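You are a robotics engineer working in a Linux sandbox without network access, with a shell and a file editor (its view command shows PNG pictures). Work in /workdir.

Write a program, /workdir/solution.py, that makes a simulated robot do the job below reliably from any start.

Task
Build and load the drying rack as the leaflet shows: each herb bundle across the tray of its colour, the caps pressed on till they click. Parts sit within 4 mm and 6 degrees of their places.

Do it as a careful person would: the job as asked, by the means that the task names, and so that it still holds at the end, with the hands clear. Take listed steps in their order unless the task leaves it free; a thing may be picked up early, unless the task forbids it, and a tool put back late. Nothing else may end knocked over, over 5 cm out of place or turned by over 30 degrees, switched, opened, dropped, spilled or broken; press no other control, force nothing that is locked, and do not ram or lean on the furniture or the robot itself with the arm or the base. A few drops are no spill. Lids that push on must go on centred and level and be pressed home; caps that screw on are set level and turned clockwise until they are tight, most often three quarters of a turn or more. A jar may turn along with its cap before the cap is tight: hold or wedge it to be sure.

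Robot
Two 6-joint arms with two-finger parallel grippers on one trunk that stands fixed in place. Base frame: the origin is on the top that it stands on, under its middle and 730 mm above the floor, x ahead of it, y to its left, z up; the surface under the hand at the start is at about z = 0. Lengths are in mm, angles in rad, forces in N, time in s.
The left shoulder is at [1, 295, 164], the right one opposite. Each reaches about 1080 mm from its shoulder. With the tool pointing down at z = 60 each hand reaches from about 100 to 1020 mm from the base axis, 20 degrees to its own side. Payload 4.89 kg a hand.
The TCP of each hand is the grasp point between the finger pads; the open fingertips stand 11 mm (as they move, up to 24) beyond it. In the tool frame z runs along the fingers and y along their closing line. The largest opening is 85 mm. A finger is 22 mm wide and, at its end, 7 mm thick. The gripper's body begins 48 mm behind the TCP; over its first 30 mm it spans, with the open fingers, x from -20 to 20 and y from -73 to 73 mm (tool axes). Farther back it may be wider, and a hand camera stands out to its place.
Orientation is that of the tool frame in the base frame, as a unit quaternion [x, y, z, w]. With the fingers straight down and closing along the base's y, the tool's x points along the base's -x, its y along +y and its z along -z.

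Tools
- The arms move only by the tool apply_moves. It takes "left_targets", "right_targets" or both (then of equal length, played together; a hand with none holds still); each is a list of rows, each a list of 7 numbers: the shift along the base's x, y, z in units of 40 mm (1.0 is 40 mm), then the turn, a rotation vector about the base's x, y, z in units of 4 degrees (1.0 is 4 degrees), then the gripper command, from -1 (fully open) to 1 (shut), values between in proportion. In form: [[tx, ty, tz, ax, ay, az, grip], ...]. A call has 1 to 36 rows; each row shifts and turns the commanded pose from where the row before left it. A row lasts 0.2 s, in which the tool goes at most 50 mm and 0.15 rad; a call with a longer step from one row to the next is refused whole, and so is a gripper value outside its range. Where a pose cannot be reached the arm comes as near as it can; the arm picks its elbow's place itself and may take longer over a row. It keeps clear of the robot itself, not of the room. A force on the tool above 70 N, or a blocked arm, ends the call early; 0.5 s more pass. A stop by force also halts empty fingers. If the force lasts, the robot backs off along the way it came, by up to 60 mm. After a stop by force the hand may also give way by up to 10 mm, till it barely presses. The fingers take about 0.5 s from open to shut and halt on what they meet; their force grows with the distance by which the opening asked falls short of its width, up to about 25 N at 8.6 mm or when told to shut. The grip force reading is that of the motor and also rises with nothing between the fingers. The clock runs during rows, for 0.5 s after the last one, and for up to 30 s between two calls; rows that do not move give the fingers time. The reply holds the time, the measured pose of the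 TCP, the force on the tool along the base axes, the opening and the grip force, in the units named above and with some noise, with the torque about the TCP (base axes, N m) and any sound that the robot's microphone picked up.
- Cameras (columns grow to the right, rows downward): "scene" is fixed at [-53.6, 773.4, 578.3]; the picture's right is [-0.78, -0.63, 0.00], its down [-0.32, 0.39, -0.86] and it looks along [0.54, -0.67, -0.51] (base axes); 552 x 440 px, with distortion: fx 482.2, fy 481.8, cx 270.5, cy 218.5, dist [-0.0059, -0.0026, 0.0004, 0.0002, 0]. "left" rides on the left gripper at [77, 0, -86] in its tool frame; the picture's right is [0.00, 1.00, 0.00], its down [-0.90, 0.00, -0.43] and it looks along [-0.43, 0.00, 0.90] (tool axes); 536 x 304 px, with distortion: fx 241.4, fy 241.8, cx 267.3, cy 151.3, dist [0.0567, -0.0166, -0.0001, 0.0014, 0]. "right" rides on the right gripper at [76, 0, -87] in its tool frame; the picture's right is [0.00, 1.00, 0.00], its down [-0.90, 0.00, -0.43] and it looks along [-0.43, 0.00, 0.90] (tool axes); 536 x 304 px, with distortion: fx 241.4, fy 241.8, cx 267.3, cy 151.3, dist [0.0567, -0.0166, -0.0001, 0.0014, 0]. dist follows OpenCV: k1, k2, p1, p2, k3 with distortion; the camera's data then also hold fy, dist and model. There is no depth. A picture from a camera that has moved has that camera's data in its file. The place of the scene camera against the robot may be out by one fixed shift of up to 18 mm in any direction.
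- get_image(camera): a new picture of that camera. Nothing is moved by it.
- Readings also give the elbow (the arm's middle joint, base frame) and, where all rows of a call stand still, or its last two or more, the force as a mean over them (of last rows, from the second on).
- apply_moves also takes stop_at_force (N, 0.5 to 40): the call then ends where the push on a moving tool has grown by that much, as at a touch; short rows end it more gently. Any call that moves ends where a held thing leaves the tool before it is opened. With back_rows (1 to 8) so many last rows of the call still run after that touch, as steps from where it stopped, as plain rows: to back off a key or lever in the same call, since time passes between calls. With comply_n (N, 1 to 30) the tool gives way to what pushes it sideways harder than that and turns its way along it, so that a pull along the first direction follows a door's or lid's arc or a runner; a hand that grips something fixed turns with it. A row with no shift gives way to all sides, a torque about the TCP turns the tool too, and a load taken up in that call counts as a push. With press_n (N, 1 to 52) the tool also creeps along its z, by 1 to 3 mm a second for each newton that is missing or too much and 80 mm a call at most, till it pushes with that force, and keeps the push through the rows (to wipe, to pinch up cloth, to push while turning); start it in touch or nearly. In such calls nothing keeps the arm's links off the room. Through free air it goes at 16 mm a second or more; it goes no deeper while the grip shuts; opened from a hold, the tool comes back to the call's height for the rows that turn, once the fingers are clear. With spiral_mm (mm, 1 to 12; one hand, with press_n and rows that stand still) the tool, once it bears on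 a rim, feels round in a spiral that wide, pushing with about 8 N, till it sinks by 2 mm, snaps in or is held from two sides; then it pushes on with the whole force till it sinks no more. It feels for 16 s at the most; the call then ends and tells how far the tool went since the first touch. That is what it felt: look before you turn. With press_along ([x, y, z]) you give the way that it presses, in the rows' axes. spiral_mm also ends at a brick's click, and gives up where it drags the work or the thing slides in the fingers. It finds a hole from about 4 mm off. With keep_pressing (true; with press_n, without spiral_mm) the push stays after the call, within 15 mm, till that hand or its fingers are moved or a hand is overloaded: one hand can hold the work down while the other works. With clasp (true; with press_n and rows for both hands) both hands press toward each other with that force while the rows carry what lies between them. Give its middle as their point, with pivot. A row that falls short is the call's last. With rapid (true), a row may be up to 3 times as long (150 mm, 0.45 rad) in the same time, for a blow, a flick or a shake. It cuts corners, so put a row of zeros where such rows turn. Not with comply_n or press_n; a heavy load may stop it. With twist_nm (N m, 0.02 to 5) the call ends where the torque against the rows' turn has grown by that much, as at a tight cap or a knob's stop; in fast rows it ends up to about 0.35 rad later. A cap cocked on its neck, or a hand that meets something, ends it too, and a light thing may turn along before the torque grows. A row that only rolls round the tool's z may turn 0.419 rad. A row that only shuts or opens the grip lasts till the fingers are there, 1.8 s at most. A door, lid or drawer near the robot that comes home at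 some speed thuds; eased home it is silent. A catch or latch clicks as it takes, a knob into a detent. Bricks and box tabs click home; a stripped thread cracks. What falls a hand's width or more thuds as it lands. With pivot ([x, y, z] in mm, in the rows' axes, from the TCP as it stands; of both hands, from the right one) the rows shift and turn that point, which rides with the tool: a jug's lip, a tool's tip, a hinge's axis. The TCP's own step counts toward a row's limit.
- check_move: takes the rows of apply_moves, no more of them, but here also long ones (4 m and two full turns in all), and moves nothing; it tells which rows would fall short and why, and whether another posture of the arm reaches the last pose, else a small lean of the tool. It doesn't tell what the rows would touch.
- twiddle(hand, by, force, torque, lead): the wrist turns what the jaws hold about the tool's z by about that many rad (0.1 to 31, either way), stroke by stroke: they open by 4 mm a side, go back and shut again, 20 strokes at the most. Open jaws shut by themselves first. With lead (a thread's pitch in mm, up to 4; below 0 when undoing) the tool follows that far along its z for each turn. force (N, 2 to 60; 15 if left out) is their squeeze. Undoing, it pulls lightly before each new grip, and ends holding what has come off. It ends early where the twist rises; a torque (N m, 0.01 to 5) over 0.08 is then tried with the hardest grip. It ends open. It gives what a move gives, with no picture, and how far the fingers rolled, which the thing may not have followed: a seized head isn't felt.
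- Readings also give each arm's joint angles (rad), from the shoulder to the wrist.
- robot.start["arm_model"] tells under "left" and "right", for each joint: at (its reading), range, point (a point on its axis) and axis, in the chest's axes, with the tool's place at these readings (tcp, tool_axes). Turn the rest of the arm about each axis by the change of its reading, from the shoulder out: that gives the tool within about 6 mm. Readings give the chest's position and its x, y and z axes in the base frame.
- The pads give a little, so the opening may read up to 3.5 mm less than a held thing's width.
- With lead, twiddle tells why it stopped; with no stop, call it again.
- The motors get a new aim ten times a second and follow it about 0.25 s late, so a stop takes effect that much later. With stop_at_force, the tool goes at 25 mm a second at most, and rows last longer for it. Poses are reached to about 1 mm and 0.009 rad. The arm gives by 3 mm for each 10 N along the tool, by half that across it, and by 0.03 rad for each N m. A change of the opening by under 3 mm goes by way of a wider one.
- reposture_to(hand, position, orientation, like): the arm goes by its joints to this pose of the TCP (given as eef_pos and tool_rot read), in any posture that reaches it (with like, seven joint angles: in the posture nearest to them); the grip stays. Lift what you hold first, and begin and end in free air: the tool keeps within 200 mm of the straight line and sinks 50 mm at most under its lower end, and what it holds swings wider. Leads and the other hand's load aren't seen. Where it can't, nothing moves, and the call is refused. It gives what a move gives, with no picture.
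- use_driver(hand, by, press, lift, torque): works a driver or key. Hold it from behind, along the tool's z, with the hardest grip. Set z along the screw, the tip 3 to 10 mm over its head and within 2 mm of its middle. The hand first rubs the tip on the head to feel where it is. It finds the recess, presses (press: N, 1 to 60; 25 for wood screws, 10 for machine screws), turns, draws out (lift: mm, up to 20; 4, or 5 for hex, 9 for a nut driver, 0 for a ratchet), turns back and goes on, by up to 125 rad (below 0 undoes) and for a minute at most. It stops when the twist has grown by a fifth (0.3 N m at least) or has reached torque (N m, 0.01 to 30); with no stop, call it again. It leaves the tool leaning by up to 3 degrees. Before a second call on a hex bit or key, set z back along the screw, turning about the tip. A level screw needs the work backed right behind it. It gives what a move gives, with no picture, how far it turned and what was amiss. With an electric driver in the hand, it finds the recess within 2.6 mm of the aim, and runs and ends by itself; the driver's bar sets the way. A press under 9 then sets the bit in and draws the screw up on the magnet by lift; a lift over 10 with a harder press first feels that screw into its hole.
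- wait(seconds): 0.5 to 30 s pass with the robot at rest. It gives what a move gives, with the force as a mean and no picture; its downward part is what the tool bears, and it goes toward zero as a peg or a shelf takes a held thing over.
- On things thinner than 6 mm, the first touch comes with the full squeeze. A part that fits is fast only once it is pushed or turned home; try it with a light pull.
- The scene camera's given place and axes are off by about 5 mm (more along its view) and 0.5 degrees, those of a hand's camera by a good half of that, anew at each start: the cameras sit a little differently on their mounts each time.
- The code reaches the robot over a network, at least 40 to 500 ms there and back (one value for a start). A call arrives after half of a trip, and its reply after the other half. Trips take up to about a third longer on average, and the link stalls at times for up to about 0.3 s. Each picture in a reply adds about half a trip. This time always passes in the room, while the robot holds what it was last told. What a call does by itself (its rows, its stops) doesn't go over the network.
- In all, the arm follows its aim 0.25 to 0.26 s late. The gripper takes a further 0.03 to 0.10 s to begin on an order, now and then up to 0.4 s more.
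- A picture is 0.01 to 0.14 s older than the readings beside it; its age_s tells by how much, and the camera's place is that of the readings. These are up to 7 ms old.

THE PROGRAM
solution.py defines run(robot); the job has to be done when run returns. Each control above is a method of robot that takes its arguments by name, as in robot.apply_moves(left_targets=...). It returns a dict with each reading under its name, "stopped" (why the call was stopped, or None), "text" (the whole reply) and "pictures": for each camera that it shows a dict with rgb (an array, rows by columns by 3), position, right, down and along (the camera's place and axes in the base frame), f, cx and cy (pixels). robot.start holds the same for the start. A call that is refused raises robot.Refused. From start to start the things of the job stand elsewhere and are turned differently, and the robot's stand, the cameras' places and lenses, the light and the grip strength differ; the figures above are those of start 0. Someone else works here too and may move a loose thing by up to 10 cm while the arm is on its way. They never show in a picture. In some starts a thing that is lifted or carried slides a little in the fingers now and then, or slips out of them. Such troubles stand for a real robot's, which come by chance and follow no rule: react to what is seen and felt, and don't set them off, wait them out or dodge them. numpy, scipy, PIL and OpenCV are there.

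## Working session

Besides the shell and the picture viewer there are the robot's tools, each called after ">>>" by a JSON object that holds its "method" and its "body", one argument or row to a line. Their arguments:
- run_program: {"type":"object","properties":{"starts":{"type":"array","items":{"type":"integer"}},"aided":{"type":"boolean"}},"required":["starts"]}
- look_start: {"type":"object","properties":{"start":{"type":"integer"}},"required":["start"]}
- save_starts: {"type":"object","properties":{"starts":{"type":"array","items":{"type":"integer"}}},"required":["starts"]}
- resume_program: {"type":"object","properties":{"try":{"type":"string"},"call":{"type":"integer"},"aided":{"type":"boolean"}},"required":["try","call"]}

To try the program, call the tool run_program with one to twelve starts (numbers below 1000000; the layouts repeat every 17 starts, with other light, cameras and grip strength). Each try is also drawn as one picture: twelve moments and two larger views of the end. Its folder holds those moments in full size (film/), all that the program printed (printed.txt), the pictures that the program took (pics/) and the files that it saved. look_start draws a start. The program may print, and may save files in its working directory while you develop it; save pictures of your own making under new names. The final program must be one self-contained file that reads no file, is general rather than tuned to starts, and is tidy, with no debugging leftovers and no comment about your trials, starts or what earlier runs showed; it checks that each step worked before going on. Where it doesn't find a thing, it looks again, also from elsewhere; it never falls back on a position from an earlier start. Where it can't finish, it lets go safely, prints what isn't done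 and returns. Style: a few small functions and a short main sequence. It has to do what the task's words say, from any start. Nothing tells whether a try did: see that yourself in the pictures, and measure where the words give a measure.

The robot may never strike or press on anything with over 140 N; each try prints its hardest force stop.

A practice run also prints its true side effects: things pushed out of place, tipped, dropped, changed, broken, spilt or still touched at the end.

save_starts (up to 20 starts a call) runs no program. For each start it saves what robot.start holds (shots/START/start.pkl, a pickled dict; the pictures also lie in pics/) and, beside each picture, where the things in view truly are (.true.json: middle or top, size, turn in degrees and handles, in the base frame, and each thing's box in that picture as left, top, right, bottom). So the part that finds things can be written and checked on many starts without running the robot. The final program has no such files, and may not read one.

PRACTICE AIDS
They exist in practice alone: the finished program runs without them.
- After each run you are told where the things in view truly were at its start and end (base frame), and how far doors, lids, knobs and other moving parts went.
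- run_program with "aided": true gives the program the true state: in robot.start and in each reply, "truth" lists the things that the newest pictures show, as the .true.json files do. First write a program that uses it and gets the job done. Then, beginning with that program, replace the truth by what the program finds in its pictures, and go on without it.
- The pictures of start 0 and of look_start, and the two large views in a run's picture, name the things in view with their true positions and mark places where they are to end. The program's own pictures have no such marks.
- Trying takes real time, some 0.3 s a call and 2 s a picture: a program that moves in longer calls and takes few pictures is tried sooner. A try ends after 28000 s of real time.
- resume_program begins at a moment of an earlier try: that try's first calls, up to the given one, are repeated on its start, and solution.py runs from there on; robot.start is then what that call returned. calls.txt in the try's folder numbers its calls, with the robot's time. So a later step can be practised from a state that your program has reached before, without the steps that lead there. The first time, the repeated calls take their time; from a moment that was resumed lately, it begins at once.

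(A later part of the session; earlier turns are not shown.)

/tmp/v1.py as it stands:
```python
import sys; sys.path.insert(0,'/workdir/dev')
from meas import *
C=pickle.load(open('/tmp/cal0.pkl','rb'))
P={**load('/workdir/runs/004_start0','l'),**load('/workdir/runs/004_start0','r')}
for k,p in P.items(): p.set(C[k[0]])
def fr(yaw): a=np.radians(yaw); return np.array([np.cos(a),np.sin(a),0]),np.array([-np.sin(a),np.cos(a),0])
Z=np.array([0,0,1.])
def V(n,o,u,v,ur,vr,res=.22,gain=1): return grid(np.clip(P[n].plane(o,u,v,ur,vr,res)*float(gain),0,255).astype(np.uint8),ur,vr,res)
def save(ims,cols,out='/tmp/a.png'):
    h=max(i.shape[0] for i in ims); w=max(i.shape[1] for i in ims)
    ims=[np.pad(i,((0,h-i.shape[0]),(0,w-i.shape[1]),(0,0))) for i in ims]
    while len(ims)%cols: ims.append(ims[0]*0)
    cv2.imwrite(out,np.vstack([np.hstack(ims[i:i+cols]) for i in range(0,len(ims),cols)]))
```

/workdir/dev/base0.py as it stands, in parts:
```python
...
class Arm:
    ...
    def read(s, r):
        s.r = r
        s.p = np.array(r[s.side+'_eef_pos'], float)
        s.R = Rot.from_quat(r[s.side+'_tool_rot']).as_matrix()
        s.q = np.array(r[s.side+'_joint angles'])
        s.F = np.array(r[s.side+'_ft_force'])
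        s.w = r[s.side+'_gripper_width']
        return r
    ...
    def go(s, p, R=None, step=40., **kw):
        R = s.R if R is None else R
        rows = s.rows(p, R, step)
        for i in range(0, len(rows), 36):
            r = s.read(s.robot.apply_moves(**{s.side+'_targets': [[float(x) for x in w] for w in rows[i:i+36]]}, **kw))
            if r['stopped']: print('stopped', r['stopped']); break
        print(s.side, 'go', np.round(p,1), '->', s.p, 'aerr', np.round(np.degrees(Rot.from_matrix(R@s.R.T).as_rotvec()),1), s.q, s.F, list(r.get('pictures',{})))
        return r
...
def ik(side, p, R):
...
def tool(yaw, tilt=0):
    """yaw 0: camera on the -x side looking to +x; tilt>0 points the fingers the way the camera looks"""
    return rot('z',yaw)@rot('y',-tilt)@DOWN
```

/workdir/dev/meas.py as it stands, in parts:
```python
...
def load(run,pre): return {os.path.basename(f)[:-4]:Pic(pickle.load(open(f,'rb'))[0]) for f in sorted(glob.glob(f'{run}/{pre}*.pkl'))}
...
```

```bash
cd /workdir; cat runs/006_start0/printed.txt | cut -c1-200
```

```text
(-180, 260, 0) (0, 0, 0) perr [0.3 2.9 0.2] aerr [-0.23 -0.11  0.  ] qerr mrad [ 9.3  5.2 -3.   2.2  5.2  9.3] [ 0.269 -0.183  1.77   1.587  1.576  0.269]
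(0, 0, 0) (0, 0, 0) perr [0.7 2.4 0.2] aerr [0. 0. 0.] qerr mrad [ 5.3  5.2 -3.   0.2  0.2  5.3] [ 0.265 -0.183  1.77   1.585  1.571  0.265]
(0, 0, 0) (0, 0, 0) perr [0.8 2.4 0.2] aerr [0. 0. 0.] qerr mrad [ 5.3  5.2 -3.   2.2  0.2  5.3] [ 0.265 -0.183  1.77   1.587  1.571  0.265]
(0, 0, 0) (0, 0, 0) perr [0.8 2.4 0.2] aerr [0. 0. 0.] qerr mrad [ 5.3  5.2 -3.   2.2  0.2  5.3] [ 0.265 -0.183  1.77   1.587  1.571  0.265]
(0.3, 0, 0) (0, 0, 0) perr [0.5 2.4 0.2] aerr [0. 0. 0.] qerr mrad [ 5.5  4.6 -2.5  2.1  0.2  5.5] [ 0.265 -0.183  1.77   1.587  1.571  0.265]
(0.3, 0, 0) (0, 0, 0) perr [0.2 2.4 0.2] aerr [0. 0. 0.] qerr mrad [ 5.7  4.  -2.   1.9  0.2  5.7] [ 0.265 -0.183  1.77   1.587  1.571  0.265]
(0.3, 0, 0) (0, 0, 0) perr [ 0.5  1.8 -0.1] aerr [0. 0. 0.] qerr mrad [ 2.9  3.3 -1.5  1.8  0.2  2.9] [ 0.262 -0.183  1.77   1.587  1.571  0.262]
(0.3, 0, 0) (0, 0, 0) perr [0.7 0.8 0. ] aerr [0. 0. 0.] qerr mrad [ 1.1  2.7 -3.   1.7  0.2  1.1] [ 0.26  -0.183  1.768  1.587  1.571  0.26 ]
(0.3, 0, 0) (0, 0, 0) perr [0.4 0.8 0. ] aerr [0. 0. 0.] qerr mrad [ 1.3  2.1 -2.5  1.6  0.2  1.3] [ 0.26  -0.183  1.768  1.587  1.571  0.26 ]
(0.3, 0, 0) (0, 0, 0) perr [0.1 0.8 0. ] aerr [0. 0. 0.] qerr mrad [ 1.5  1.4 -2.   1.4  0.2  1.5] [ 0.26  -0.183  1.768  1.587  1.571  0.26 ]
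(0.3, 0, 0) (0, 0, 0) perr [-0.2  0.8  0. ] aerr [0. 0. 0.] qerr mrad [ 1.6  0.8 -1.5  1.3  0.2  1.6] [ 0.26  -0.183  1.768  1.587  1.571  0.26 ]
(0.3, 0, 0) (0, 0, 0) perr [0.4 0.1 1.1] aerr [0. 0. 0.] qerr mrad [-0.2  0.2 -3.  -2.8  0.2 -0.2] [ 0.258 -0.183  1.766  1.583  1.571  0.258]
(-0.3, 0, 0) (0, 0, 0) perr [0.3 0.6 0.2] aerr [0. 0. 0.] qerr mrad [-0.4  0.8 -1.5  1.3  0.2 -0.4] [ 0.258 -0.183  1.768  1.587  1.571  0.258]
(-0.3, 0, 0) (0, 0, 0) perr [0.6 0.6 0.2] aerr [0. 0. 0.] qerr mrad [-0.5  1.4 -2.   1.4  0.2 -0.5] [ 0.258 -0.183  1.768  1.587  1.571  0.258]
(-0.3, 0, 0) (0, 0, 0) perr [0.9 0.6 0.2] aerr [0. 0. 0.] qerr mrad [-0.7  2.1 -2.5  1.6  0.2 -0.7] [ 0.258 -0.183  1.768  1.587  1.571  0.258]
(-0.3, 0, 0) (0, 0, 0) perr [1.2 0.6 0.2] aerr [0. 0. 0.] qerr mrad [-0.9  2.7 -3.   1.7  0.2 -0.9] [ 0.258 -0.183  1.768  1.587  1.571  0.258]
(-0.3, 0, 0) (0, 0, 0) perr [-0.1  0.6  0.1] aerr [0. 0. 0.] qerr mrad [ 0.9  1.3  0.5 -0.2  0.2  0.9] [ 0.26  -0.185  1.772  1.585  1.571  0.26 ]
(-0.3, 0, 0) (0, 0, 0) perr [0.3 0.6 0.1] aerr [0. 0. 0.] qerr mrad [ 0.7  2.  -0.  -0.1  0.2  0.7] [ 0.26  -0.185  1.772  1.585  1.571  0.26 ]
(-0.3, 0, 0) (0, 0, 0) perr [0.6 0.6 0.1] aerr [0. 0. 0.] qerr mrad [ 0.5  2.6 -0.5  0.1  0.2  0.5] [ 0.26  -0.185  1.772  1.585  1.571  0.26 ]
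(-0.3, 0, 0) (0, 0, 0) perr [-0.   0.  -0.1] aerr [0. 0. 0.] qerr mrad [ 0.3  0.2 -0.   0.2  0.2  0.3] [ 0.26  -0.188  1.773  1.585  1.571  0.26 ]
(0, 0.3, 0) (0, 0, 0) perr [ 0.1 -0.2  0. ] aerr [0. 0. 0.] qerr mrad [-0.4 -0.2  0.3  0.1  0.2 -0.4] [ 0.26  -0.188  1.773  1.585  1.571  0.26 ]
(0, 0.3, 0) (0, 0, 0) perr [ 0.1 -0.5  0. ] aerr [0. 0. 0.] qerr mrad [-1.1 -0.6  0.6  0.   0.2 -1.1] [ 0.26  -0.188  1.773  1.585  1.571  0.26 ]
(0, 0.3, 0) (0, 0, 0) perr [-0.4 -0.2  0. ] aerr [0. 0. 0.] qerr mrad [ 0.2 -1.   0.9 -0.1  0.2  0.2] [ 0.262 -0.188  1.773  1.585  1.571  0.262]
(0, 0.3, 0) (0, 0, 0) perr [-0.4 -0.5  0. ] aerr [0. 0. 0.] qerr mrad [-0.5 -1.4  1.3 -0.1  0.2 -0.5] [ 0.262 -0.188  1.773  1.585  1.571  0.262]
(0, 0.3, 0) (0, 0, 0) perr [-0.4 -0.8  0. ] aerr [0. 0. 0.] qerr mrad [-1.2 -1.8  1.6 -0.2  0.2 -1.2] [ 0.262 -0.188  1.773  1.585  1.571  0.262]
(0, 0.3, 0) (0, 0, 0) perr [-0.4 -1.1  0.8] aerr [0. 0. 0.] qerr mrad [-1.9 -2.2  0.9 -2.3  0.2 -1.9] [ 0.262 -0.188  1.772  1.583  1.571  0.262]
(0, 0.3, 0) (0, 0, 0) perr [-0.8 -0.9  0. ] aerr [0. 0. 0.] qerr mrad [-0.6 -2.6  2.3 -0.4  0.2 -0.6] [ 0.264 -0.188  1.773  1.585  1.571  0.264]
(0, 0.3, 0) (0, 0, 0) perr [ 0.1 -0.6  0.3] aerr [0. 0. 0.] qerr mrad [-1.3 -0.1 -0.4 -0.5  0.2 -1.3] [ 0.264 -0.185  1.77   1.585  1.571  0.264]
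(5, 0, 0) (0, 0, 0) perr [-0.   0.8  0.3] aerr [0. 0. 0.] qerr mrad [ 1.9  1.4 -0.9 -0.5  0.2  1.9] [ 0.264 -0.173  1.761  1.587  1.571  0.264]
(-5, 0, 0) (0, 0, 0) perr [0.8 0.3 0.1] aerr [0. 0. 0.] qerr mrad [-0.3  1.9 -2.4 -0.5  0.2 -0.3] [ 0.265 -0.183  1.768  1.585  1.571  0.265]
(0, 5, 0) (0, 0, 0) perr [0.5 0.2 0.4] aerr [0. 0. 0.] qerr mrad [ 1.1  2.  -1.8  0.2  0.2  1.1] [ 0.278 -0.176  1.763  1.587  1.571  0.278]
(0, -5, 0) (0, 0, 0) perr [ 0.7 -0.4 -1. ] aerr [0. 0. 0.] qerr mrad [-1.3  1.9  1.6  2.5  0.2 -1.3] [ 0.264 -0.183  1.772  1.588  1.571  0.264]
(0, 0, 5) (0, 0, 0) perr [ 0.7 -0.3 -0.7] aerr [0. 0. 0.] qerr mrad [-1.3  2.   1.3  1.3  0.2 -1.3] [ 0.264 -0.183  1.759  1.574  1.571  0.264]
(0, 0, -5) (0, 0, 0) perr [ 0.7  0.1 -0.2] aerr [0. 0. 0.] qerr mrad [-0.3  1.9 -0.4  1.5  0.2 -0.3] [ 0.265 -0.183  1.77   1.587  1.571  0.265]
(3, 3, 3) (0, 0, 0) perr [ 0.3  0.8 -0.3] aerr [0. 0. 0.] qerr mrad [ 1.7  1.6 -0.4  1.2  0.2  1.7] [ 0.272 -0.173  1.754  1.581  1.571  0.272]
(-3, -3, -3) (0, 0, 0) perr [ 1.  -0.4 -0.3] aerr [0. 0. 0.] qerr mrad [-1.3  1.9 -0.4  1.5  0.2 -1.3] [ 0.264 -0.183  1.77   1.587  1.571  0.264]
(0, 0, 20) (0, 0, 0) perr [ 0.4 -1.4 -0.2] aerr [0. 0. 0.] qerr mrad [-3.3 -0.6  2.   1.5  0.2 -3.3] [ 0.262 -0.185  1.721  1.536  1.571  0.262]
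(0, 0, -20) (0, 0, 0) perr [ 0.3 -0.6 -0.5] aerr [0. 0. 0.] qerr mrad [-1.3 -0.1  1.6  1.5  0.2 -1.3] [ 0.264 -0.185  1.772  1.587  1.571  0.264]
(0, 0, 20) (0, 0, 0) perr [ 0.9 -0.  -0.6] aerr [0. 0. 0.] qerr mrad [-0.3  1.4  0.   1.5  0.2 -0.3] [ 0.265 -0.183  1.719  1.536  1.571  0.265]
(0, 0, -20) (0, 0, 0) perr [0.8 1.  0. ] aerr [0. 0. 0.] qerr mrad [ 1.7  2.9 -2.4  1.5  0.2  1.7] [ 0.267 -0.182  1.768  1.587  1.571  0.267]
(0, 0, 0) (2, 0, 0) perr [1.3 1.3 0.7] aerr [-0.17  0.23  0.  ] qerr mrad [ 4.6  8.4 -9.1 -4.1  2.1  4.5] [ 0.25  -0.188  1.773  1.59   1.539  0.25 ]
(0, 0, 0) (-2, 0, 0) perr [0.5 1.1 0.8] aerr [0. 0. 0.] qerr mrad [ 1.7  1.9 -4.4 -0.5  0.2  1.7] [ 0.267 -0.183  1.766  1.585  1.571  0.267]
(0, 0, 0) (0, 2, 0) perr [0.6 1.2 0.7] aerr [0.   0.06 0.  ] qerr mrad [ 2.   3.  -3.7 -1.9  0.2  2.1] [ 0.262 -0.164  1.744  1.545  1.562  0.262]
(0, 0, 0) (0, -2, 0) perr [0.4 0.1 0.8] aerr [0. 0. 0.] qerr mrad [-0.3 -0.1 -0.4 -0.5  0.2 -0.3] [ 0.265 -0.185  1.77   1.585  1.571  0.265]
(0, 0, 0) (0, 0, 2) perr [1.1 0.7 0.5] aerr [ 0.   -0.   -0.17] qerr mrad [-0.3  2.9 -2.4  1.5  0.2  3.6] [ 0.265 -0.182  1.768  1.587  1.571  0.234]
(0, 0, 0) (0, 0, -2) perr [ 0.6  0.4 -0.2] aerr [-0.    0.    0.23] qerr mrad [-0.3  1.9 -0.4  1.5  0.2 -3.3] [ 0.265 -0.183  1.77   1.587  1.571  0.262]
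(0, 0, 0) (0, 0, 0.3) perr [ 0.6  0.4 -0.2] aerr [ 0.   -0.   -0.07] qerr mrad [-0.3  1.9 -0.4  1.5  0.2  2. ] [ 0.265 -0.183  1.77   1.587  1.571  0.262]
(0, 0, 0) (0, 0, 0.3) perr [0.3 0.8 0.3] aerr [-0.    0.    0.09] qerr mrad [ 1.7  1.9 -0.4  1.5  0.2  0.2] [ 0.267 -0.183  1.77   1.587  1.571  0.255]
(0, 0, 0) (0, 0, 0.3) perr [0.3 0.8 0.3] aerr [ 0.   -0.   -0.21] qerr mrad [ 1.7  1.9 -0.4  1.5  0.2  5.4] [ 0.267 -0.183  1.77   1.587  1.571  0.255]
left go [559.6  37.8 389.4] -> [560.1  37.1 391.4] aerr [0.  0.1 0. ] [0.44  0.307 0.    1.1   1.408 1.571 0.44 ] [ 0.2  0.9 -0.7] []
left go [400 100 420] -> [399.8  99.6 417.2] aerr [-0.1  0.1 -0.2] [ 0.466 -0.089  0.     1.477  1.388  1.574 -1.101] [-0.4 -0.1  0.2] []
right go [ 380 -200  300] -> [ 379.1 -202.4  298.5] aerr [-0.1  0.  -0.2] [ 0.243 -0.309  0.     1.951  1.642  1.569  0.239] [0.3 0.  0.6] []
left go [380.  -58.2 416.5] -> [380.  -58.2 416.7] aerr [-0.6  0.1  0.3] [ 0.4   -0.161  0.     1.922  2.257  0.721 -0.949] [-0.8  0.5  0.6] []
right go [ 380 -200  300] -> [ 381.6 -197.4  300.8] aerr [-0.1 -0.2  0.2] [ 0.255 -0.293  0.     1.936  1.639  1.569  1.829] [-0.6 -0.4  0.7] []
right go [ 380 -200  300] -> [ 380.9 -201.3  301.1] aerr [  -0.3    0.1 -108.6] [ 0.243 -0.302  0.     1.941  1.635  1.566  3.06 ] [ 0.  -0.3 -0.7] []
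left go [ 380.  -147.   341.7] -> [ 380.3 -145.6  341.4] aerr [ 0.2  0.  -0.1] [ 0.574  0.086  0.     1.934  2.684  0.812 -0.719] [ 0.1 -0.2 -0.5] []
right go [ 400 -450  350] -> [ 400.7 -449.8  348.8] aerr [ 0.2  0.  -0.1] [-0.487 -0.426  0.     1.895  1.471  1.574 -0.489] [-0.3  0.1  0.1] []
left go [400   0 400] -> [400.2  -0.6 401.1] aerr [ 0.5 -0.2  0. ] [ 0.637  0.082  0.     1.347  1.433  1.562 -0.934] [0.7 0.6 0. ] []
left go [380   0 300] -> [377.7  -0.  299.6] aerr [ 0.1  0.3 -0.2] [ 0.574  0.176  0.     1.463  1.353  1.379 -2.576] [ 0.1 -0.5  0.2] []
left go [150 100 350] -> [150.   99.9 348.5] aerr [ 0.3 -0.  -0.1] [ 0.747 -0.548  0.     1.983  1.506  1.407 -1.166] [0.  1.3 0. ] []
```

```bash
cd /workdir; cat >> /tmp/v1.py <<'EOF'
def mont(run,names,out='/tmp/a.png',f=1.6,cols=2,gain=1):
    ims=[np.clip(cv2.resize(pickle.load(open(f'/workdir/runs/{run}/{n}.pkl','rb'))[0]['rgb'][...,::-1],None,fx=f,fy=f,interpolation=cv2.INTER_CUBIC)*float(gain),0,255).astype(np.uint8) for n in names]
    save(ims,cols,out)
EOF
python3 - <<'EOF'
exec(open('/tmp/v1.py').read())
mont('006_start0',['l_g0','l_g1','l_g3','l_g4','l_pole0','l_pole1'],gain=1.4)
mont('005_start0',['r_grip60','r_grip21','r_grip0','r_foot_in'],'/tmp/b.png',gain=1.4,f=1.3)
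EOF
```

```text
(no output)
```

View /tmp/a.png

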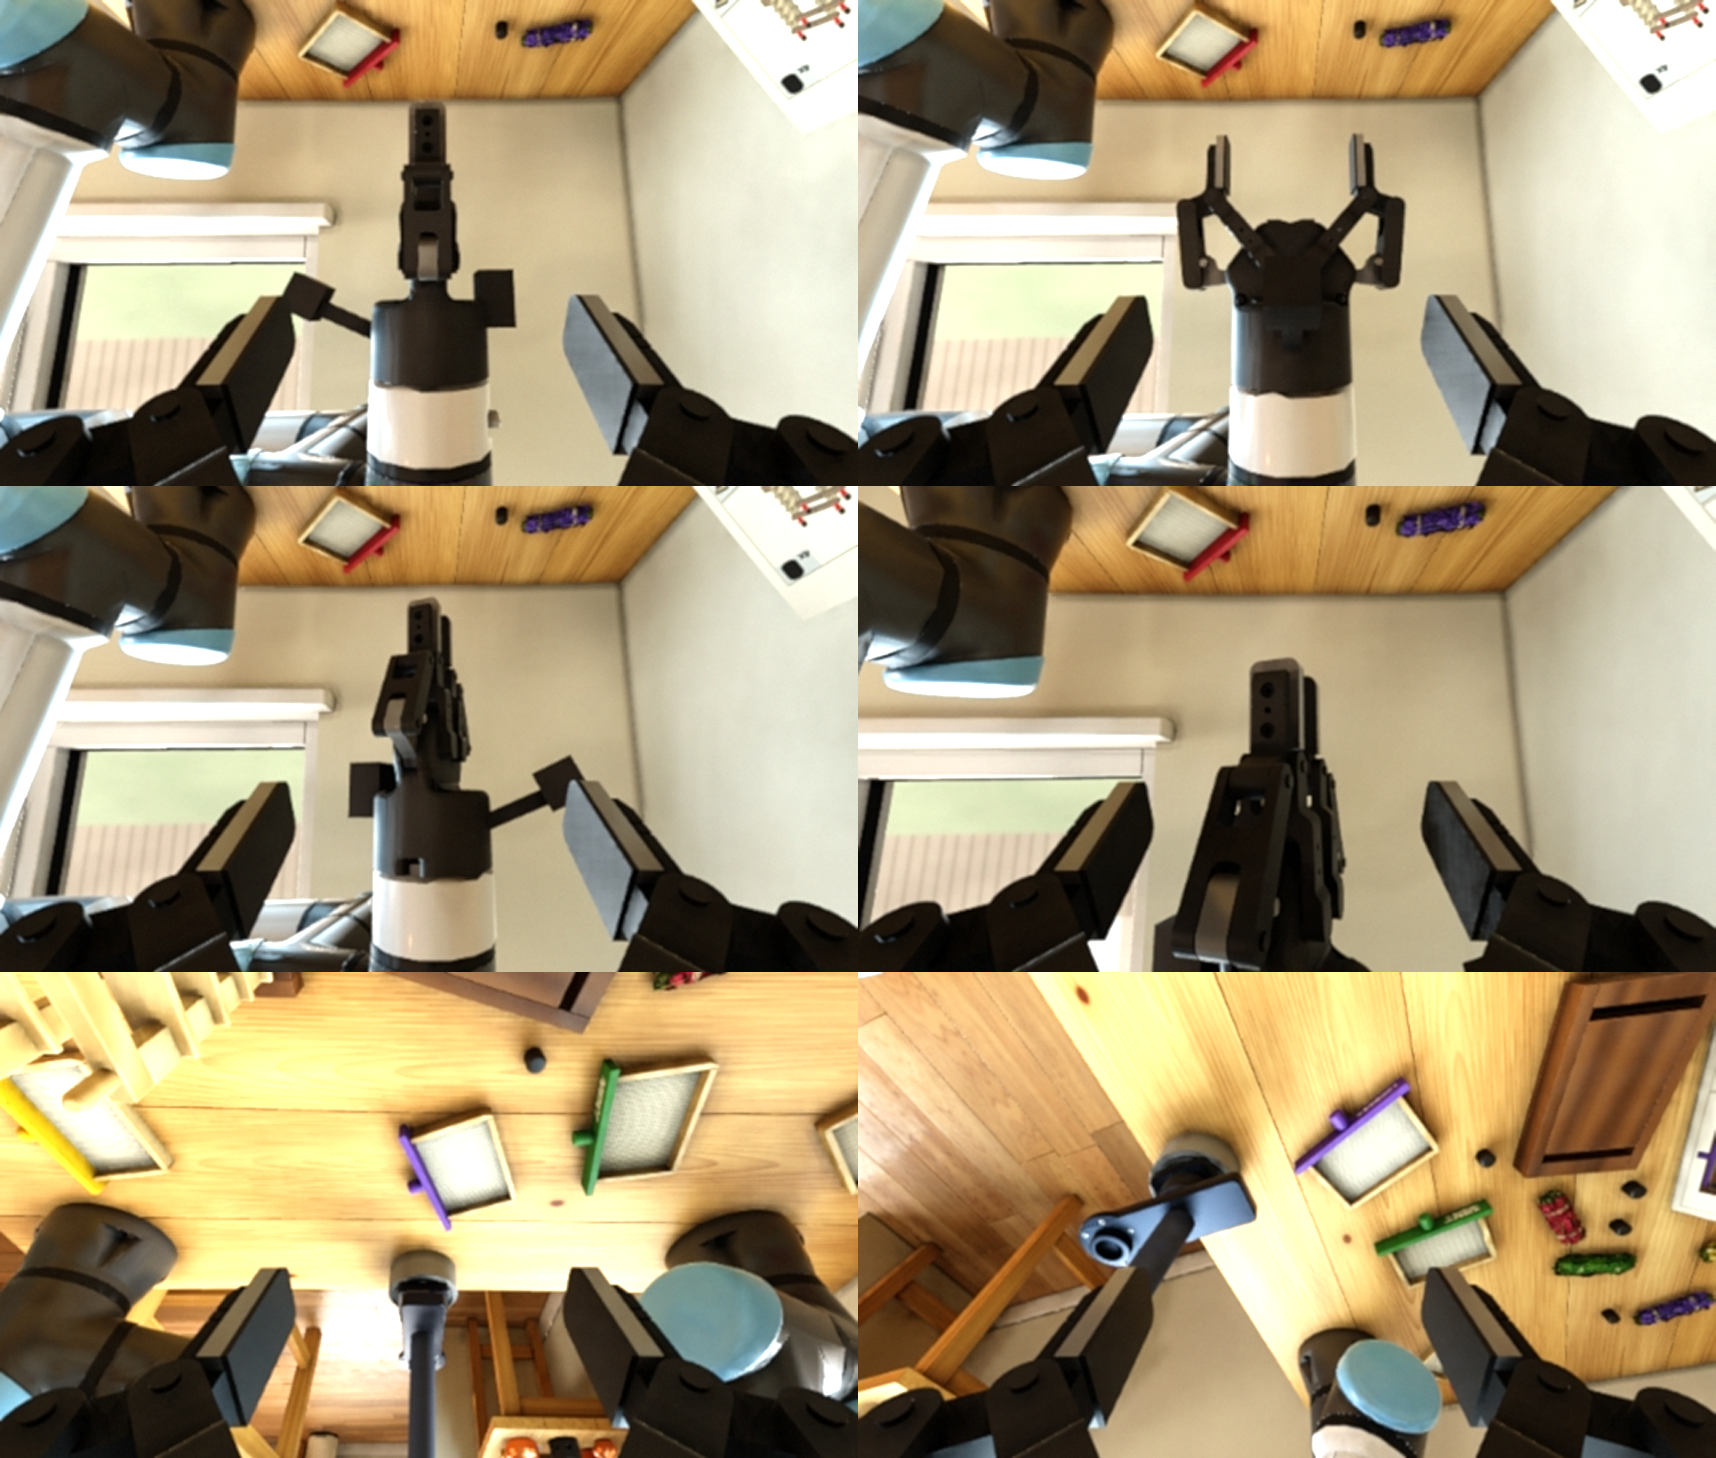

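View /tmp/b.png

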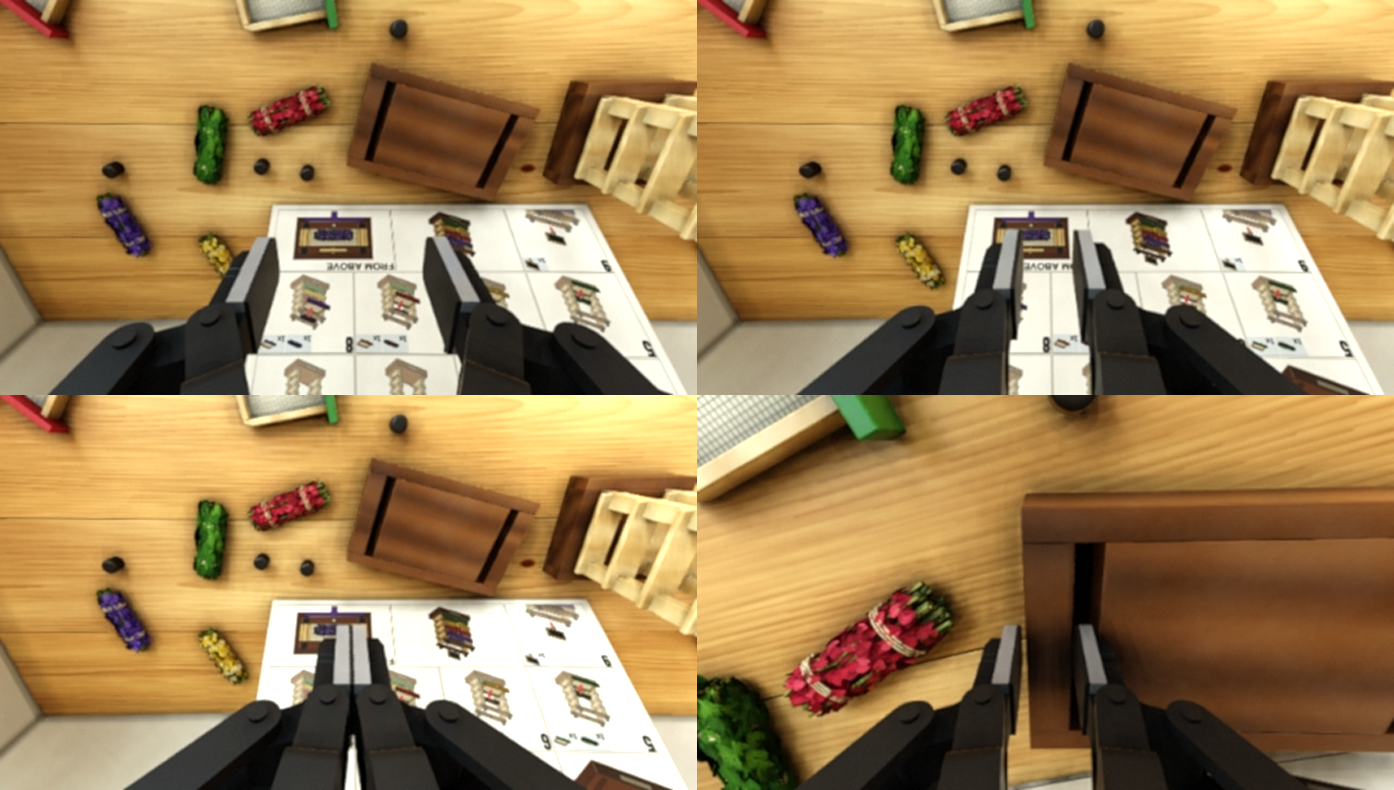

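```bash
cd /workdir; cat dev/base0.py > solution.py; cat >> solution.py <<'EOF'

def run(robot):
    L = Arm(robot,'left'); Rr = Arm(robot,'right')
    def shot(A,name):
        r=robot.get_image(camera=A.side)
        pickle.dump((r['pictures'][A.side],A.p,A.R,r.get('truth'),{k:v for k,v in A.r.items() if k not in('pictures','truth')}),open(name+'.pkl','wb'))
    def at(A,cam,yaw,tilt):
        R=tool(yaw,tilt); A.go(np.array(cam)-R@[77,0,-86.],R)
    for A in (L,Rr): A.go([A.p[0],A.p[1],360])
    L.go([450,430,360])
    for A,s in ((Rr,-1),(L,1)):
        for k,(x,y,yaw) in enumerate([(500,400,0),(380,430,-80),(420,200,-80),(280,120,-150),(330,200,-100)]):
            if k==4: break
            at(A,[x,s*y,450],s*yaw,-25); shot(A,f'{A.side[0]}s{k}')
        A.go([420,s*430,360],tool(s*-60)); A.go([420,s*430,360],tool(0))
    rng=np.random.default_rng(int(robot.start['left_eef_pos'][0]*10)); out=[]
    A=Rr
    for i in range(60):
        while True:
            ang=rng.uniform(-.8,1.5); rad=rng.uniform(130,340); z=rng.choice([25,25,60,120,200,300])
            p=np.array([60+rad*np.cos(ang),-420+rad*np.sin(ang),z]); yaw=rng.uniform(-170,170); R=tool(yaw,rng.uniform(-35,35))
            q=ik('right',p,R)
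            if q is not None and abs(q[6])<2.9 and q[3]<2.85 and abs(np.degrees(ang)-yaw)<150: break
        p1=p+[200*np.cos(ang),200*np.sin(ang),0]
        a=Rot.from_matrix(R@A.R.T).as_rotvec()
        r=robot.check_move(right_targets=[[*map(float,(p1-A.p)/40),*map(float,np.degrees(a)/4),-1],[*map(float,(p-p1)/40),0,0,0,-1]])
        out.append((p,R,r['text']))
    pickle.dump(out,open('chk.pkl','wb'))
EOF
```

```text
(no output)
```

>>> {"method": "run_program", "body": {
  "starts": [0,1,2,3,4,5,6,7,8],
  "aided": true
}}

```text
start 0: the program ran to its end; ended at 52 s after 83 calls; force stops 0; side effects: none; picture: runs/007_start0/film.png
truly, at the start (base frame, mm): rack foot middle [437.0, -48.0, 16.0], turned 75.0 degrees; ladder side middle [438.0, 187.0, 121.0], turned -90.0 degrees; top rail middle [377.0, 424.0, 6.0], turned -94.0 degrees; ladder side middle [438.0, 123.0, 121.0], turned -90.0 degrees; top rail middle [619.0, 373.0, 6.0], turned -136.0 degrees; green drying tray middle [256.0, -213.0, 12.0], turned -171.0 degrees; mint bundle middle [454.0, -323.0, 9.0], turned 164.0 degrees; yellow drying tray middle [250.0, 349.0, 12.0], turned -171.0 degrees; chamomile bundle middle [628.0, -336.0, 9.0], turned 23.0 degrees; red drying tray middle [258.0, -484.0, 12.0], turned 48.0 degrees; rose bundle middle [410.0, -223.0, 9.0], turned 111.0 degrees; purple drying tray middle [197.0, -36.0, 12.0], turned -158.0 degrees; lavender bundle middle [565.0, -459.0, 9.0], turned -166.0 degrees; drying sign middle [438.0, 253.0, 54.0], turned 0.0 degrees; dowel cap middle [479.0, -263.0, 9.0], turned -155.0 degrees; dowel cap middle [326.0, -99.0, 9.0], turned -72.0 degrees
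truly, at the end (base frame, mm): rack foot middle [437.0, -48.0, 16.0], turned 75.0 degrees; ladder side middle [438.0, 187.0, 121.0], turned -90.0 degrees; top rail middle [377.0, 424.0, 6.0], turned -94.0 degrees; ladder side middle [438.0, 123.0, 121.0], turned -90.0 degrees; top rail middle [619.0, 373.0, 6.0], turned -136.0 degrees; green drying tray middle [256.0, -213.0, 12.0], turned -171.0 degrees; mint bundle middle [454.0, -323.0, 9.0], turned 164.0 degrees; yellow drying tray middle [250.0, 349.0, 12.0], turned -171.0 degrees; chamomile bundle middle [628.0, -336.0, 9.0], turned 23.0 degrees; red drying tray middle [258.0, -484.0, 12.0], turned 48.0 degrees; rose bundle middle [410.0, -223.0, 9.0], turned 111.0 degrees; purple drying tray middle [197.0, -36.0, 12.0], turned -158.0 degrees; lavender bundle middle [565.0, -459.0, 9.0], turned -166.0 degrees; drying sign middle [438.0, 253.0, 54.0], turned 0.0 degrees; dowel cap middle [479.0, -263.0, 9.0], turned -155.0 degrees; dowel cap middle [326.0, -99.0, 9.0], turned -72.0 degrees
left go [559.6  37.8 360. ] -> [560.2  37.  360.5] aerr [0.  0.1 0. ] [0.438 0.297 0.    1.192 1.491 1.571 0.438] [-0.2 -0.7 -0.5] []
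right go [ 604.2 -444.6  360. ] -> [ 603.7 -445.4  360.4] aerr [0.  0.1 0. ] [-0.295  0.084  0.     1.449  1.534  1.571 -0.295] [-0.1 -0.1 -0.5] []
left go [450 430 360] -> [448.8 429.6 361.8] aerr [ 0.1 -0.1  0. ] [-0.379 -0.3    0.     1.784  1.485  1.569 -0.379] [ 0.5 -0.3 -0.8] []
right go [ 533.4 -400.   339.5] -> [ 533.1 -399.4  339.2] aerr [ 0.1 -0.1 -0. ] [-0.199  0.183  0.     1.34   1.094  1.656 -0.18 ] [ 0.2  0.4 -0.3] []
right go [ 385.8 -397.1  339.5] -> [ 388.3 -397.4  339.1] aerr [-0.2  0.1 -0. ] [-0.033 -0.361  0.     1.923  1.497  2.    -1.417] [0.6 0.1 0.3] []
right go [ 425.8 -167.1  339.5] -> [ 423.9 -165.7  339.7] aerr [ 0.5  0.1 -0.1] [ 0.494  0.04   0.     1.538  1.292  1.918 -0.852] [-0.7  0.3  0.9] []
right go [ 251.  -103.3  339.5] -> [ 250.1 -106.   338.7] aerr [ 0.2 -0.4  0.2] [ 0.937 -0.325  0.     1.929  1.648  2.002 -1.689] [0.3 0.1 0. ] []
right go [ 420 -430  360] -> [ 420.3 -429.6  361.8] aerr [-0.1  0.2 -0. ] [-0.41  -0.375  0.     1.834  1.461  1.567 -1.459] [-0.2  0.5  0.3] []
right go [ 420 -430  360] -> [ 421.8 -428.1  358.4] aerr [-0.1 -0.1  0. ] [-0.403 -0.368  0.     1.836  1.466  1.569 -0.403] [ 0.4 -0.3  0.5] []
left go [533.4 400.  339.5] -> [533.9 401.8 337.5] aerr [-0.3 -0.1  0.1] [-0.201  0.187  0.     1.342  1.098  1.66  -0.182] [0.1 0.8 0.4] []
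left go [385.8 397.1 339.5] -> [387.7 395.9 339.4] aerr [-0.1 -0.3 -0.1] [-0.026 -0.356  0.     1.918  1.485  2.004 -1.405] [-0.4 -0.1 -0.5] []
left go [425.8 167.1 339.5] -> [421.5 169.2 338.8] aerr [-0.   0.1 -0. ] [ 0.485  0.026  0.     1.553  1.302  1.911 -0.862] [-0.1  0.1  0.2] []
left go [251.  103.3 339.5] -> [255.7 101.9 339.1] aerr [0.  0.2 0.1] [ 0.934 -0.314  0.     1.925  1.665  2.007 -1.698] [ 0.   0.8 -0.1] []
left go [420 430 360] -> [417.  426.5 360.7] aerr [0.3 0.1 0.3] [-0.407 -0.382  0.     1.84   1.456  1.566 -1.457] [ 0.6 -0.1  0.1] []
left go [420 430 360] -> [421.  433.  360.5] aerr [ 0.5 -0.1 -0.3] [-0.421 -0.37   0.     1.831  1.457  1.566 -0.415] [-0.2  0.  -0.2] []

start 1: the program ran to its end; ended at 39 s after 83 calls; force stops 0; side effects: none; picture: runs/007_start1/film.png
truly, at the start (base frame, mm): rack foot middle [374.0, -103.0, 16.0], turned -74.0 degrees; ladder side middle [438.0, 137.0, 121.0], turned -90.0 degrees; top rail middle [398.0, 321.0, 6.0], turned 82.0 degrees; ladder side middle [438.0, 73.0, 121.0], turned -90.0 degrees; top rail middle [545.0, 297.0, 6.0], turned 162.0 degrees; green drying tray middle [213.0, -250.0, 12.0], turned -90.0 degrees; mint bundle middle [445.0, -451.0, 9.0], turned -103.0 degrees; yellow drying tray middle [234.0, 214.0, 12.0], turned 57.0 degrees; chamomile bundle middle [481.0, -308.0, 9.0], turned -108.0 degrees; red drying tray middle [232.0, -484.0, 12.0], turned 14.0 degrees; rose bundle middle [325.0, -311.0, 9.0], turned 94.0 degrees; purple drying tray middle [173.0, -4.0, 12.0], turned -138.0 degrees; lavender bundle middle [560.0, -558.0, 9.0], turned -64.0 degrees; drying sign middle [438.0, 203.0, 54.0], turned 0.0 degrees; dowel cap middle [529.0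, -465.0, 9.0], turned 122.0 degrees; dowel cap middle [362.0, -463.0, 9.0], turned -136.0 degrees
truly, at the end (base frame, mm): rack foot middle [374.0, -103.0, 16.0], turned -74.0 degrees; ladder side middle [438.0, 137.0, 121.0], turned -90.0 degrees; top rail middle [398.0, 321.0, 6.0], turned 82.0 degrees; ladder side middle [438.0, 73.0, 121.0], turned -90.0 degrees; top rail middle [545.0, 297.0, 6.0], turned 162.0 degrees; green drying tray middle [213.0, -250.0, 12.0], turned -90.0 degrees; mint bundle middle [445.0, -451.0, 9.0], turned -103.0 degrees; yellow drying tray middle [234.0, 214.0, 12.0], turned 57.0 degrees; chamomile bundle middle [481.0, -308.0, 9.0], turned -108.0 degrees; red drying tray middle [232.0, -484.0, 12.0], turned 14.0 degrees; rose bundle middle [325.0, -311.0, 9.0], turned 94.0 degrees; purple drying tray middle [173.0, -4.0, 12.0], turned -138.0 degrees; lavender bundle middle [560.0, -558.0, 9.0], turned -64.0 degrees; drying sign middle [438.0, 203.0, 54.0], turned 0.0 degrees; dowel cap middle [529.0, -465.0, 9.0], turned 122.0 degrees; dowel cap middle [362.0, -463.0, 9.0], turned -136.0 degrees
left go [551.8 100.1 360. ] -> [551.9  99.6 360.6] aerr [0.  0.1 0. ] [0.347 0.188 0.    1.328 1.518 1.571 0.347] [-0.2  0.3  0.3] []
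right go [ 566.1 -565.8  360. ] -> [ 565.7 -564.2  360.1] aerr [-0.  -0.   0.1] [-0.536  0.038  0.     1.499  1.539  1.571 -0.534] [-0.1  0.  -0.7] []
left go [450 430 360] -> [449.8 431.7 358.9] aerr [ 0.3 -0.   0. ] [-0.384 -0.298  0.     1.791  1.492  1.566 -0.386] [ 0.8  0.  -0.1] []
right go [ 533.4 -400.   339.5] -> [ 533.4 -401.8  338.9] aerr [-0.2 -0.1 -0.2] [-0.204  0.185  0.     1.34   1.094  1.656 -0.19 ] [-0.8 -0.8 -0.1] []
right go [ 385.8 -397.1  339.5] -> [ 386.8 -397.1  340.7] aerr [-0.   0.2  0. ] [-0.031 -0.365  0.     1.922  1.492  2.002 -1.414] [ 0.5 -0.6  0.1] []
right go [ 425.8 -167.1  339.5] -> [ 425.3 -168.3  339.2] aerr [0.  0.  0.2] [ 0.483  0.035  0.     1.543  1.3    1.913 -0.862] [-0.3 -0.7 -0.3] []
right go [ 251.  -103.3  339.5] -> [ 250.4 -103.1  339.6] aerr [0.3 0.2 0.1] [ 0.944 -0.319  0.     1.925  1.651  2.009 -1.682] [-0.4 -0.4  0.3] []
right go [ 420 -430  360] -> [ 421.4 -429.6  360.4] aerr [-0.3  0.3 -0. ] [-0.412 -0.375  0.     1.836  1.464  1.564 -1.461] [ 0.3  0.  -0.3] []
right go [ 420 -430  360] -> [ 418.3 -429.   360.9] aerr [ 0.2 -0.1  0.2] [-0.405 -0.377  0.     1.836  1.459  1.576 -0.401] [-0.3 -0.9 -0.7] []
left go [533.4 400.  339.5] -> [533.2 399.7 340.8] aerr [-0.2 -0.1  0.2] [-0.197  0.183  0.     1.337  1.093  1.66  -0.18 ] [ 0.5 -0.4  0.6] []
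left go [385.8 397.1 339.5] -> [386.9 397.7 339.4] aerr [-0.1  0.1 -0. ] [-0.031 -0.363  0.     1.923  1.494  2.004 -1.412] [-0.4  0.  -0.7] []
left go [425.8 167.1 339.5] -> [425.6 165.8 339.1] aerr [-0.3 -0.1  0. ] [ 0.489  0.042  0.     1.536  1.295  1.915 -0.857] [-0.3  0.5  0.2] []
left go [251.  103.3 339.5] -> [250.7 103.1 338.5] aerr [ 0.  -0.3  0.2] [ 0.939 -0.321  0.     1.927  1.655  2.002 -1.691] [-0.4  0.5 -0.3] []
left go [420 430 360] -> [420.1 430.7 360. ] aerr [ 0.1 -0.1 -0.3] [-0.41  -0.374  0.     1.836  1.461  1.571 -1.454] [-0.1  0.1 -0.2] []
left go [420 430 360] -> [419.3 428.8 360.8] aerr [-0.2 -0.1  0. ] [-0.403 -0.375  0.     1.836  1.461  1.574 -0.403] [-0.2 -0.9 -0.5] []

start 2: the program ran to its end; ended at 62 s after 83 calls; force stops 0; side effects: none; picture: runs/007_start2/film.png
truly, at the start (base frame, mm): rack foot middle [384.0, 33.0, 16.0], turned -95.0 degrees; ladder side middle [438.0, 237.0, 121.0], turned -90.0 degrees; top rail middle [390.0, 415.0, 6.0], turned -93.0 degrees; ladder side middle [438.0, 173.0, 121.0], turned -90.0 degrees; top rail middle [516.0, 466.0, 6.0], turned 89.0 degrees; green drying tray middle [214.0, -151.0, 12.0], turned -95.0 degrees; mint bundle middle [449.0, -484.0, 9.0], turned 170.0 degrees; yellow drying tray middle [238.0, 270.0, 12.0], turned 48.0 degrees; chamomile bundle middle [471.0, -173.0, 9.0], turned -97.0 degrees; rose bundle middle [410.0, -386.0, 9.0], turned -100.0 degrees; purple drying tray middle [172.0, 44.0, 12.0], turned 115.0 degrees; lavender bundle middle [398.0, -205.0, 9.0], turned -70.0 degrees; drying sign middle [438.0, 303.0, 54.0], turned 0.0 degrees; dowel cap middle [681.0, -262.0, 9.0], turned -32.0 degrees; dowel cap middle [526.0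, -183.0, 9.0], turned -54.0 degrees; dowel cap middle [532.0, -369.0, 9.0], turned 26.0 degrees
truly, at the end (base frame, mm): rack foot middle [384.0, 33.0, 16.0], turned -95.0 degrees; ladder side middle [438.0, 237.0, 121.0], turned -90.0 degrees; top rail middle [390.0, 415.0, 6.0], turned -93.0 degrees; ladder side middle [438.0, 173.0, 121.0], turned -90.0 degrees; top rail middle [516.0, 466.0, 6.0], turned 89.0 degrees; green drying tray middle [214.0, -151.0, 12.0], turned -95.0 degrees; mint bundle middle [449.0, -484.0, 9.0], turned 170.0 degrees; yellow drying tray middle [238.0, 270.0, 12.0], turned 48.0 degrees; chamomile bundle middle [471.0, -173.0, 9.0], turned -97.0 degrees; red drying tray middle [226.0, -378.0, 12.0], turned 85.0 degrees; rose bundle middle [410.0, -386.0, 9.0], turned -100.0 degrees; purple drying tray middle [172.0, 44.0, 12.0], turned 115.0 degrees; lavender bundle middle [398.0, -205.0, 9.0], turned -70.0 degrees; drying sign middle [438.0, 303.0, 54.0], turned 0.0 degrees; dowel cap middle [681.0, -262.0, 9.0], turned -32.0 degrees; dowel cap middle [526.0, -183.0, 9.0], turned -54.0 degrees
left go [623.8 223.3 360. ] -> [622.7 224.3 361.5] aerr [0.  0.1 0. ] [0.108 0.211 0.    1.299 1.511 1.571 0.108] [-0.1 -0.1 -0.1] []
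right go [ 629.7 -318.7  360. ] -> [ 630.4 -320.6  359.5] aerr [0.  0.1 0. ] [-0.061  0.168  0.     1.356  1.525  1.571 -0.061] [0.2 0.8 0.3] []
left go [450 430 360] -> [450.5 432.6 360.1] aerr [0.2 0.1 0. ] [-0.386 -0.297  0.     1.787  1.492  1.566 -0.387] [0.  0.  0.7] []
right go [ 533.4 -400.   339.5] -> [ 532.5 -398.1  338.3] aerr [0.1 0.2 0.1] [-0.197  0.18   0.     1.347  1.101  1.655 -0.178] [ 0.3 -0.1 -0.1] []
right go [ 385.8 -397.1  339.5] -> [ 387.1 -396.2  340.8] aerr [ 0.6 -0.2 -0.2] [-0.019 -0.36   0.     1.92   1.487  2.012 -1.405] [-0.2 -0.2  0.3] []
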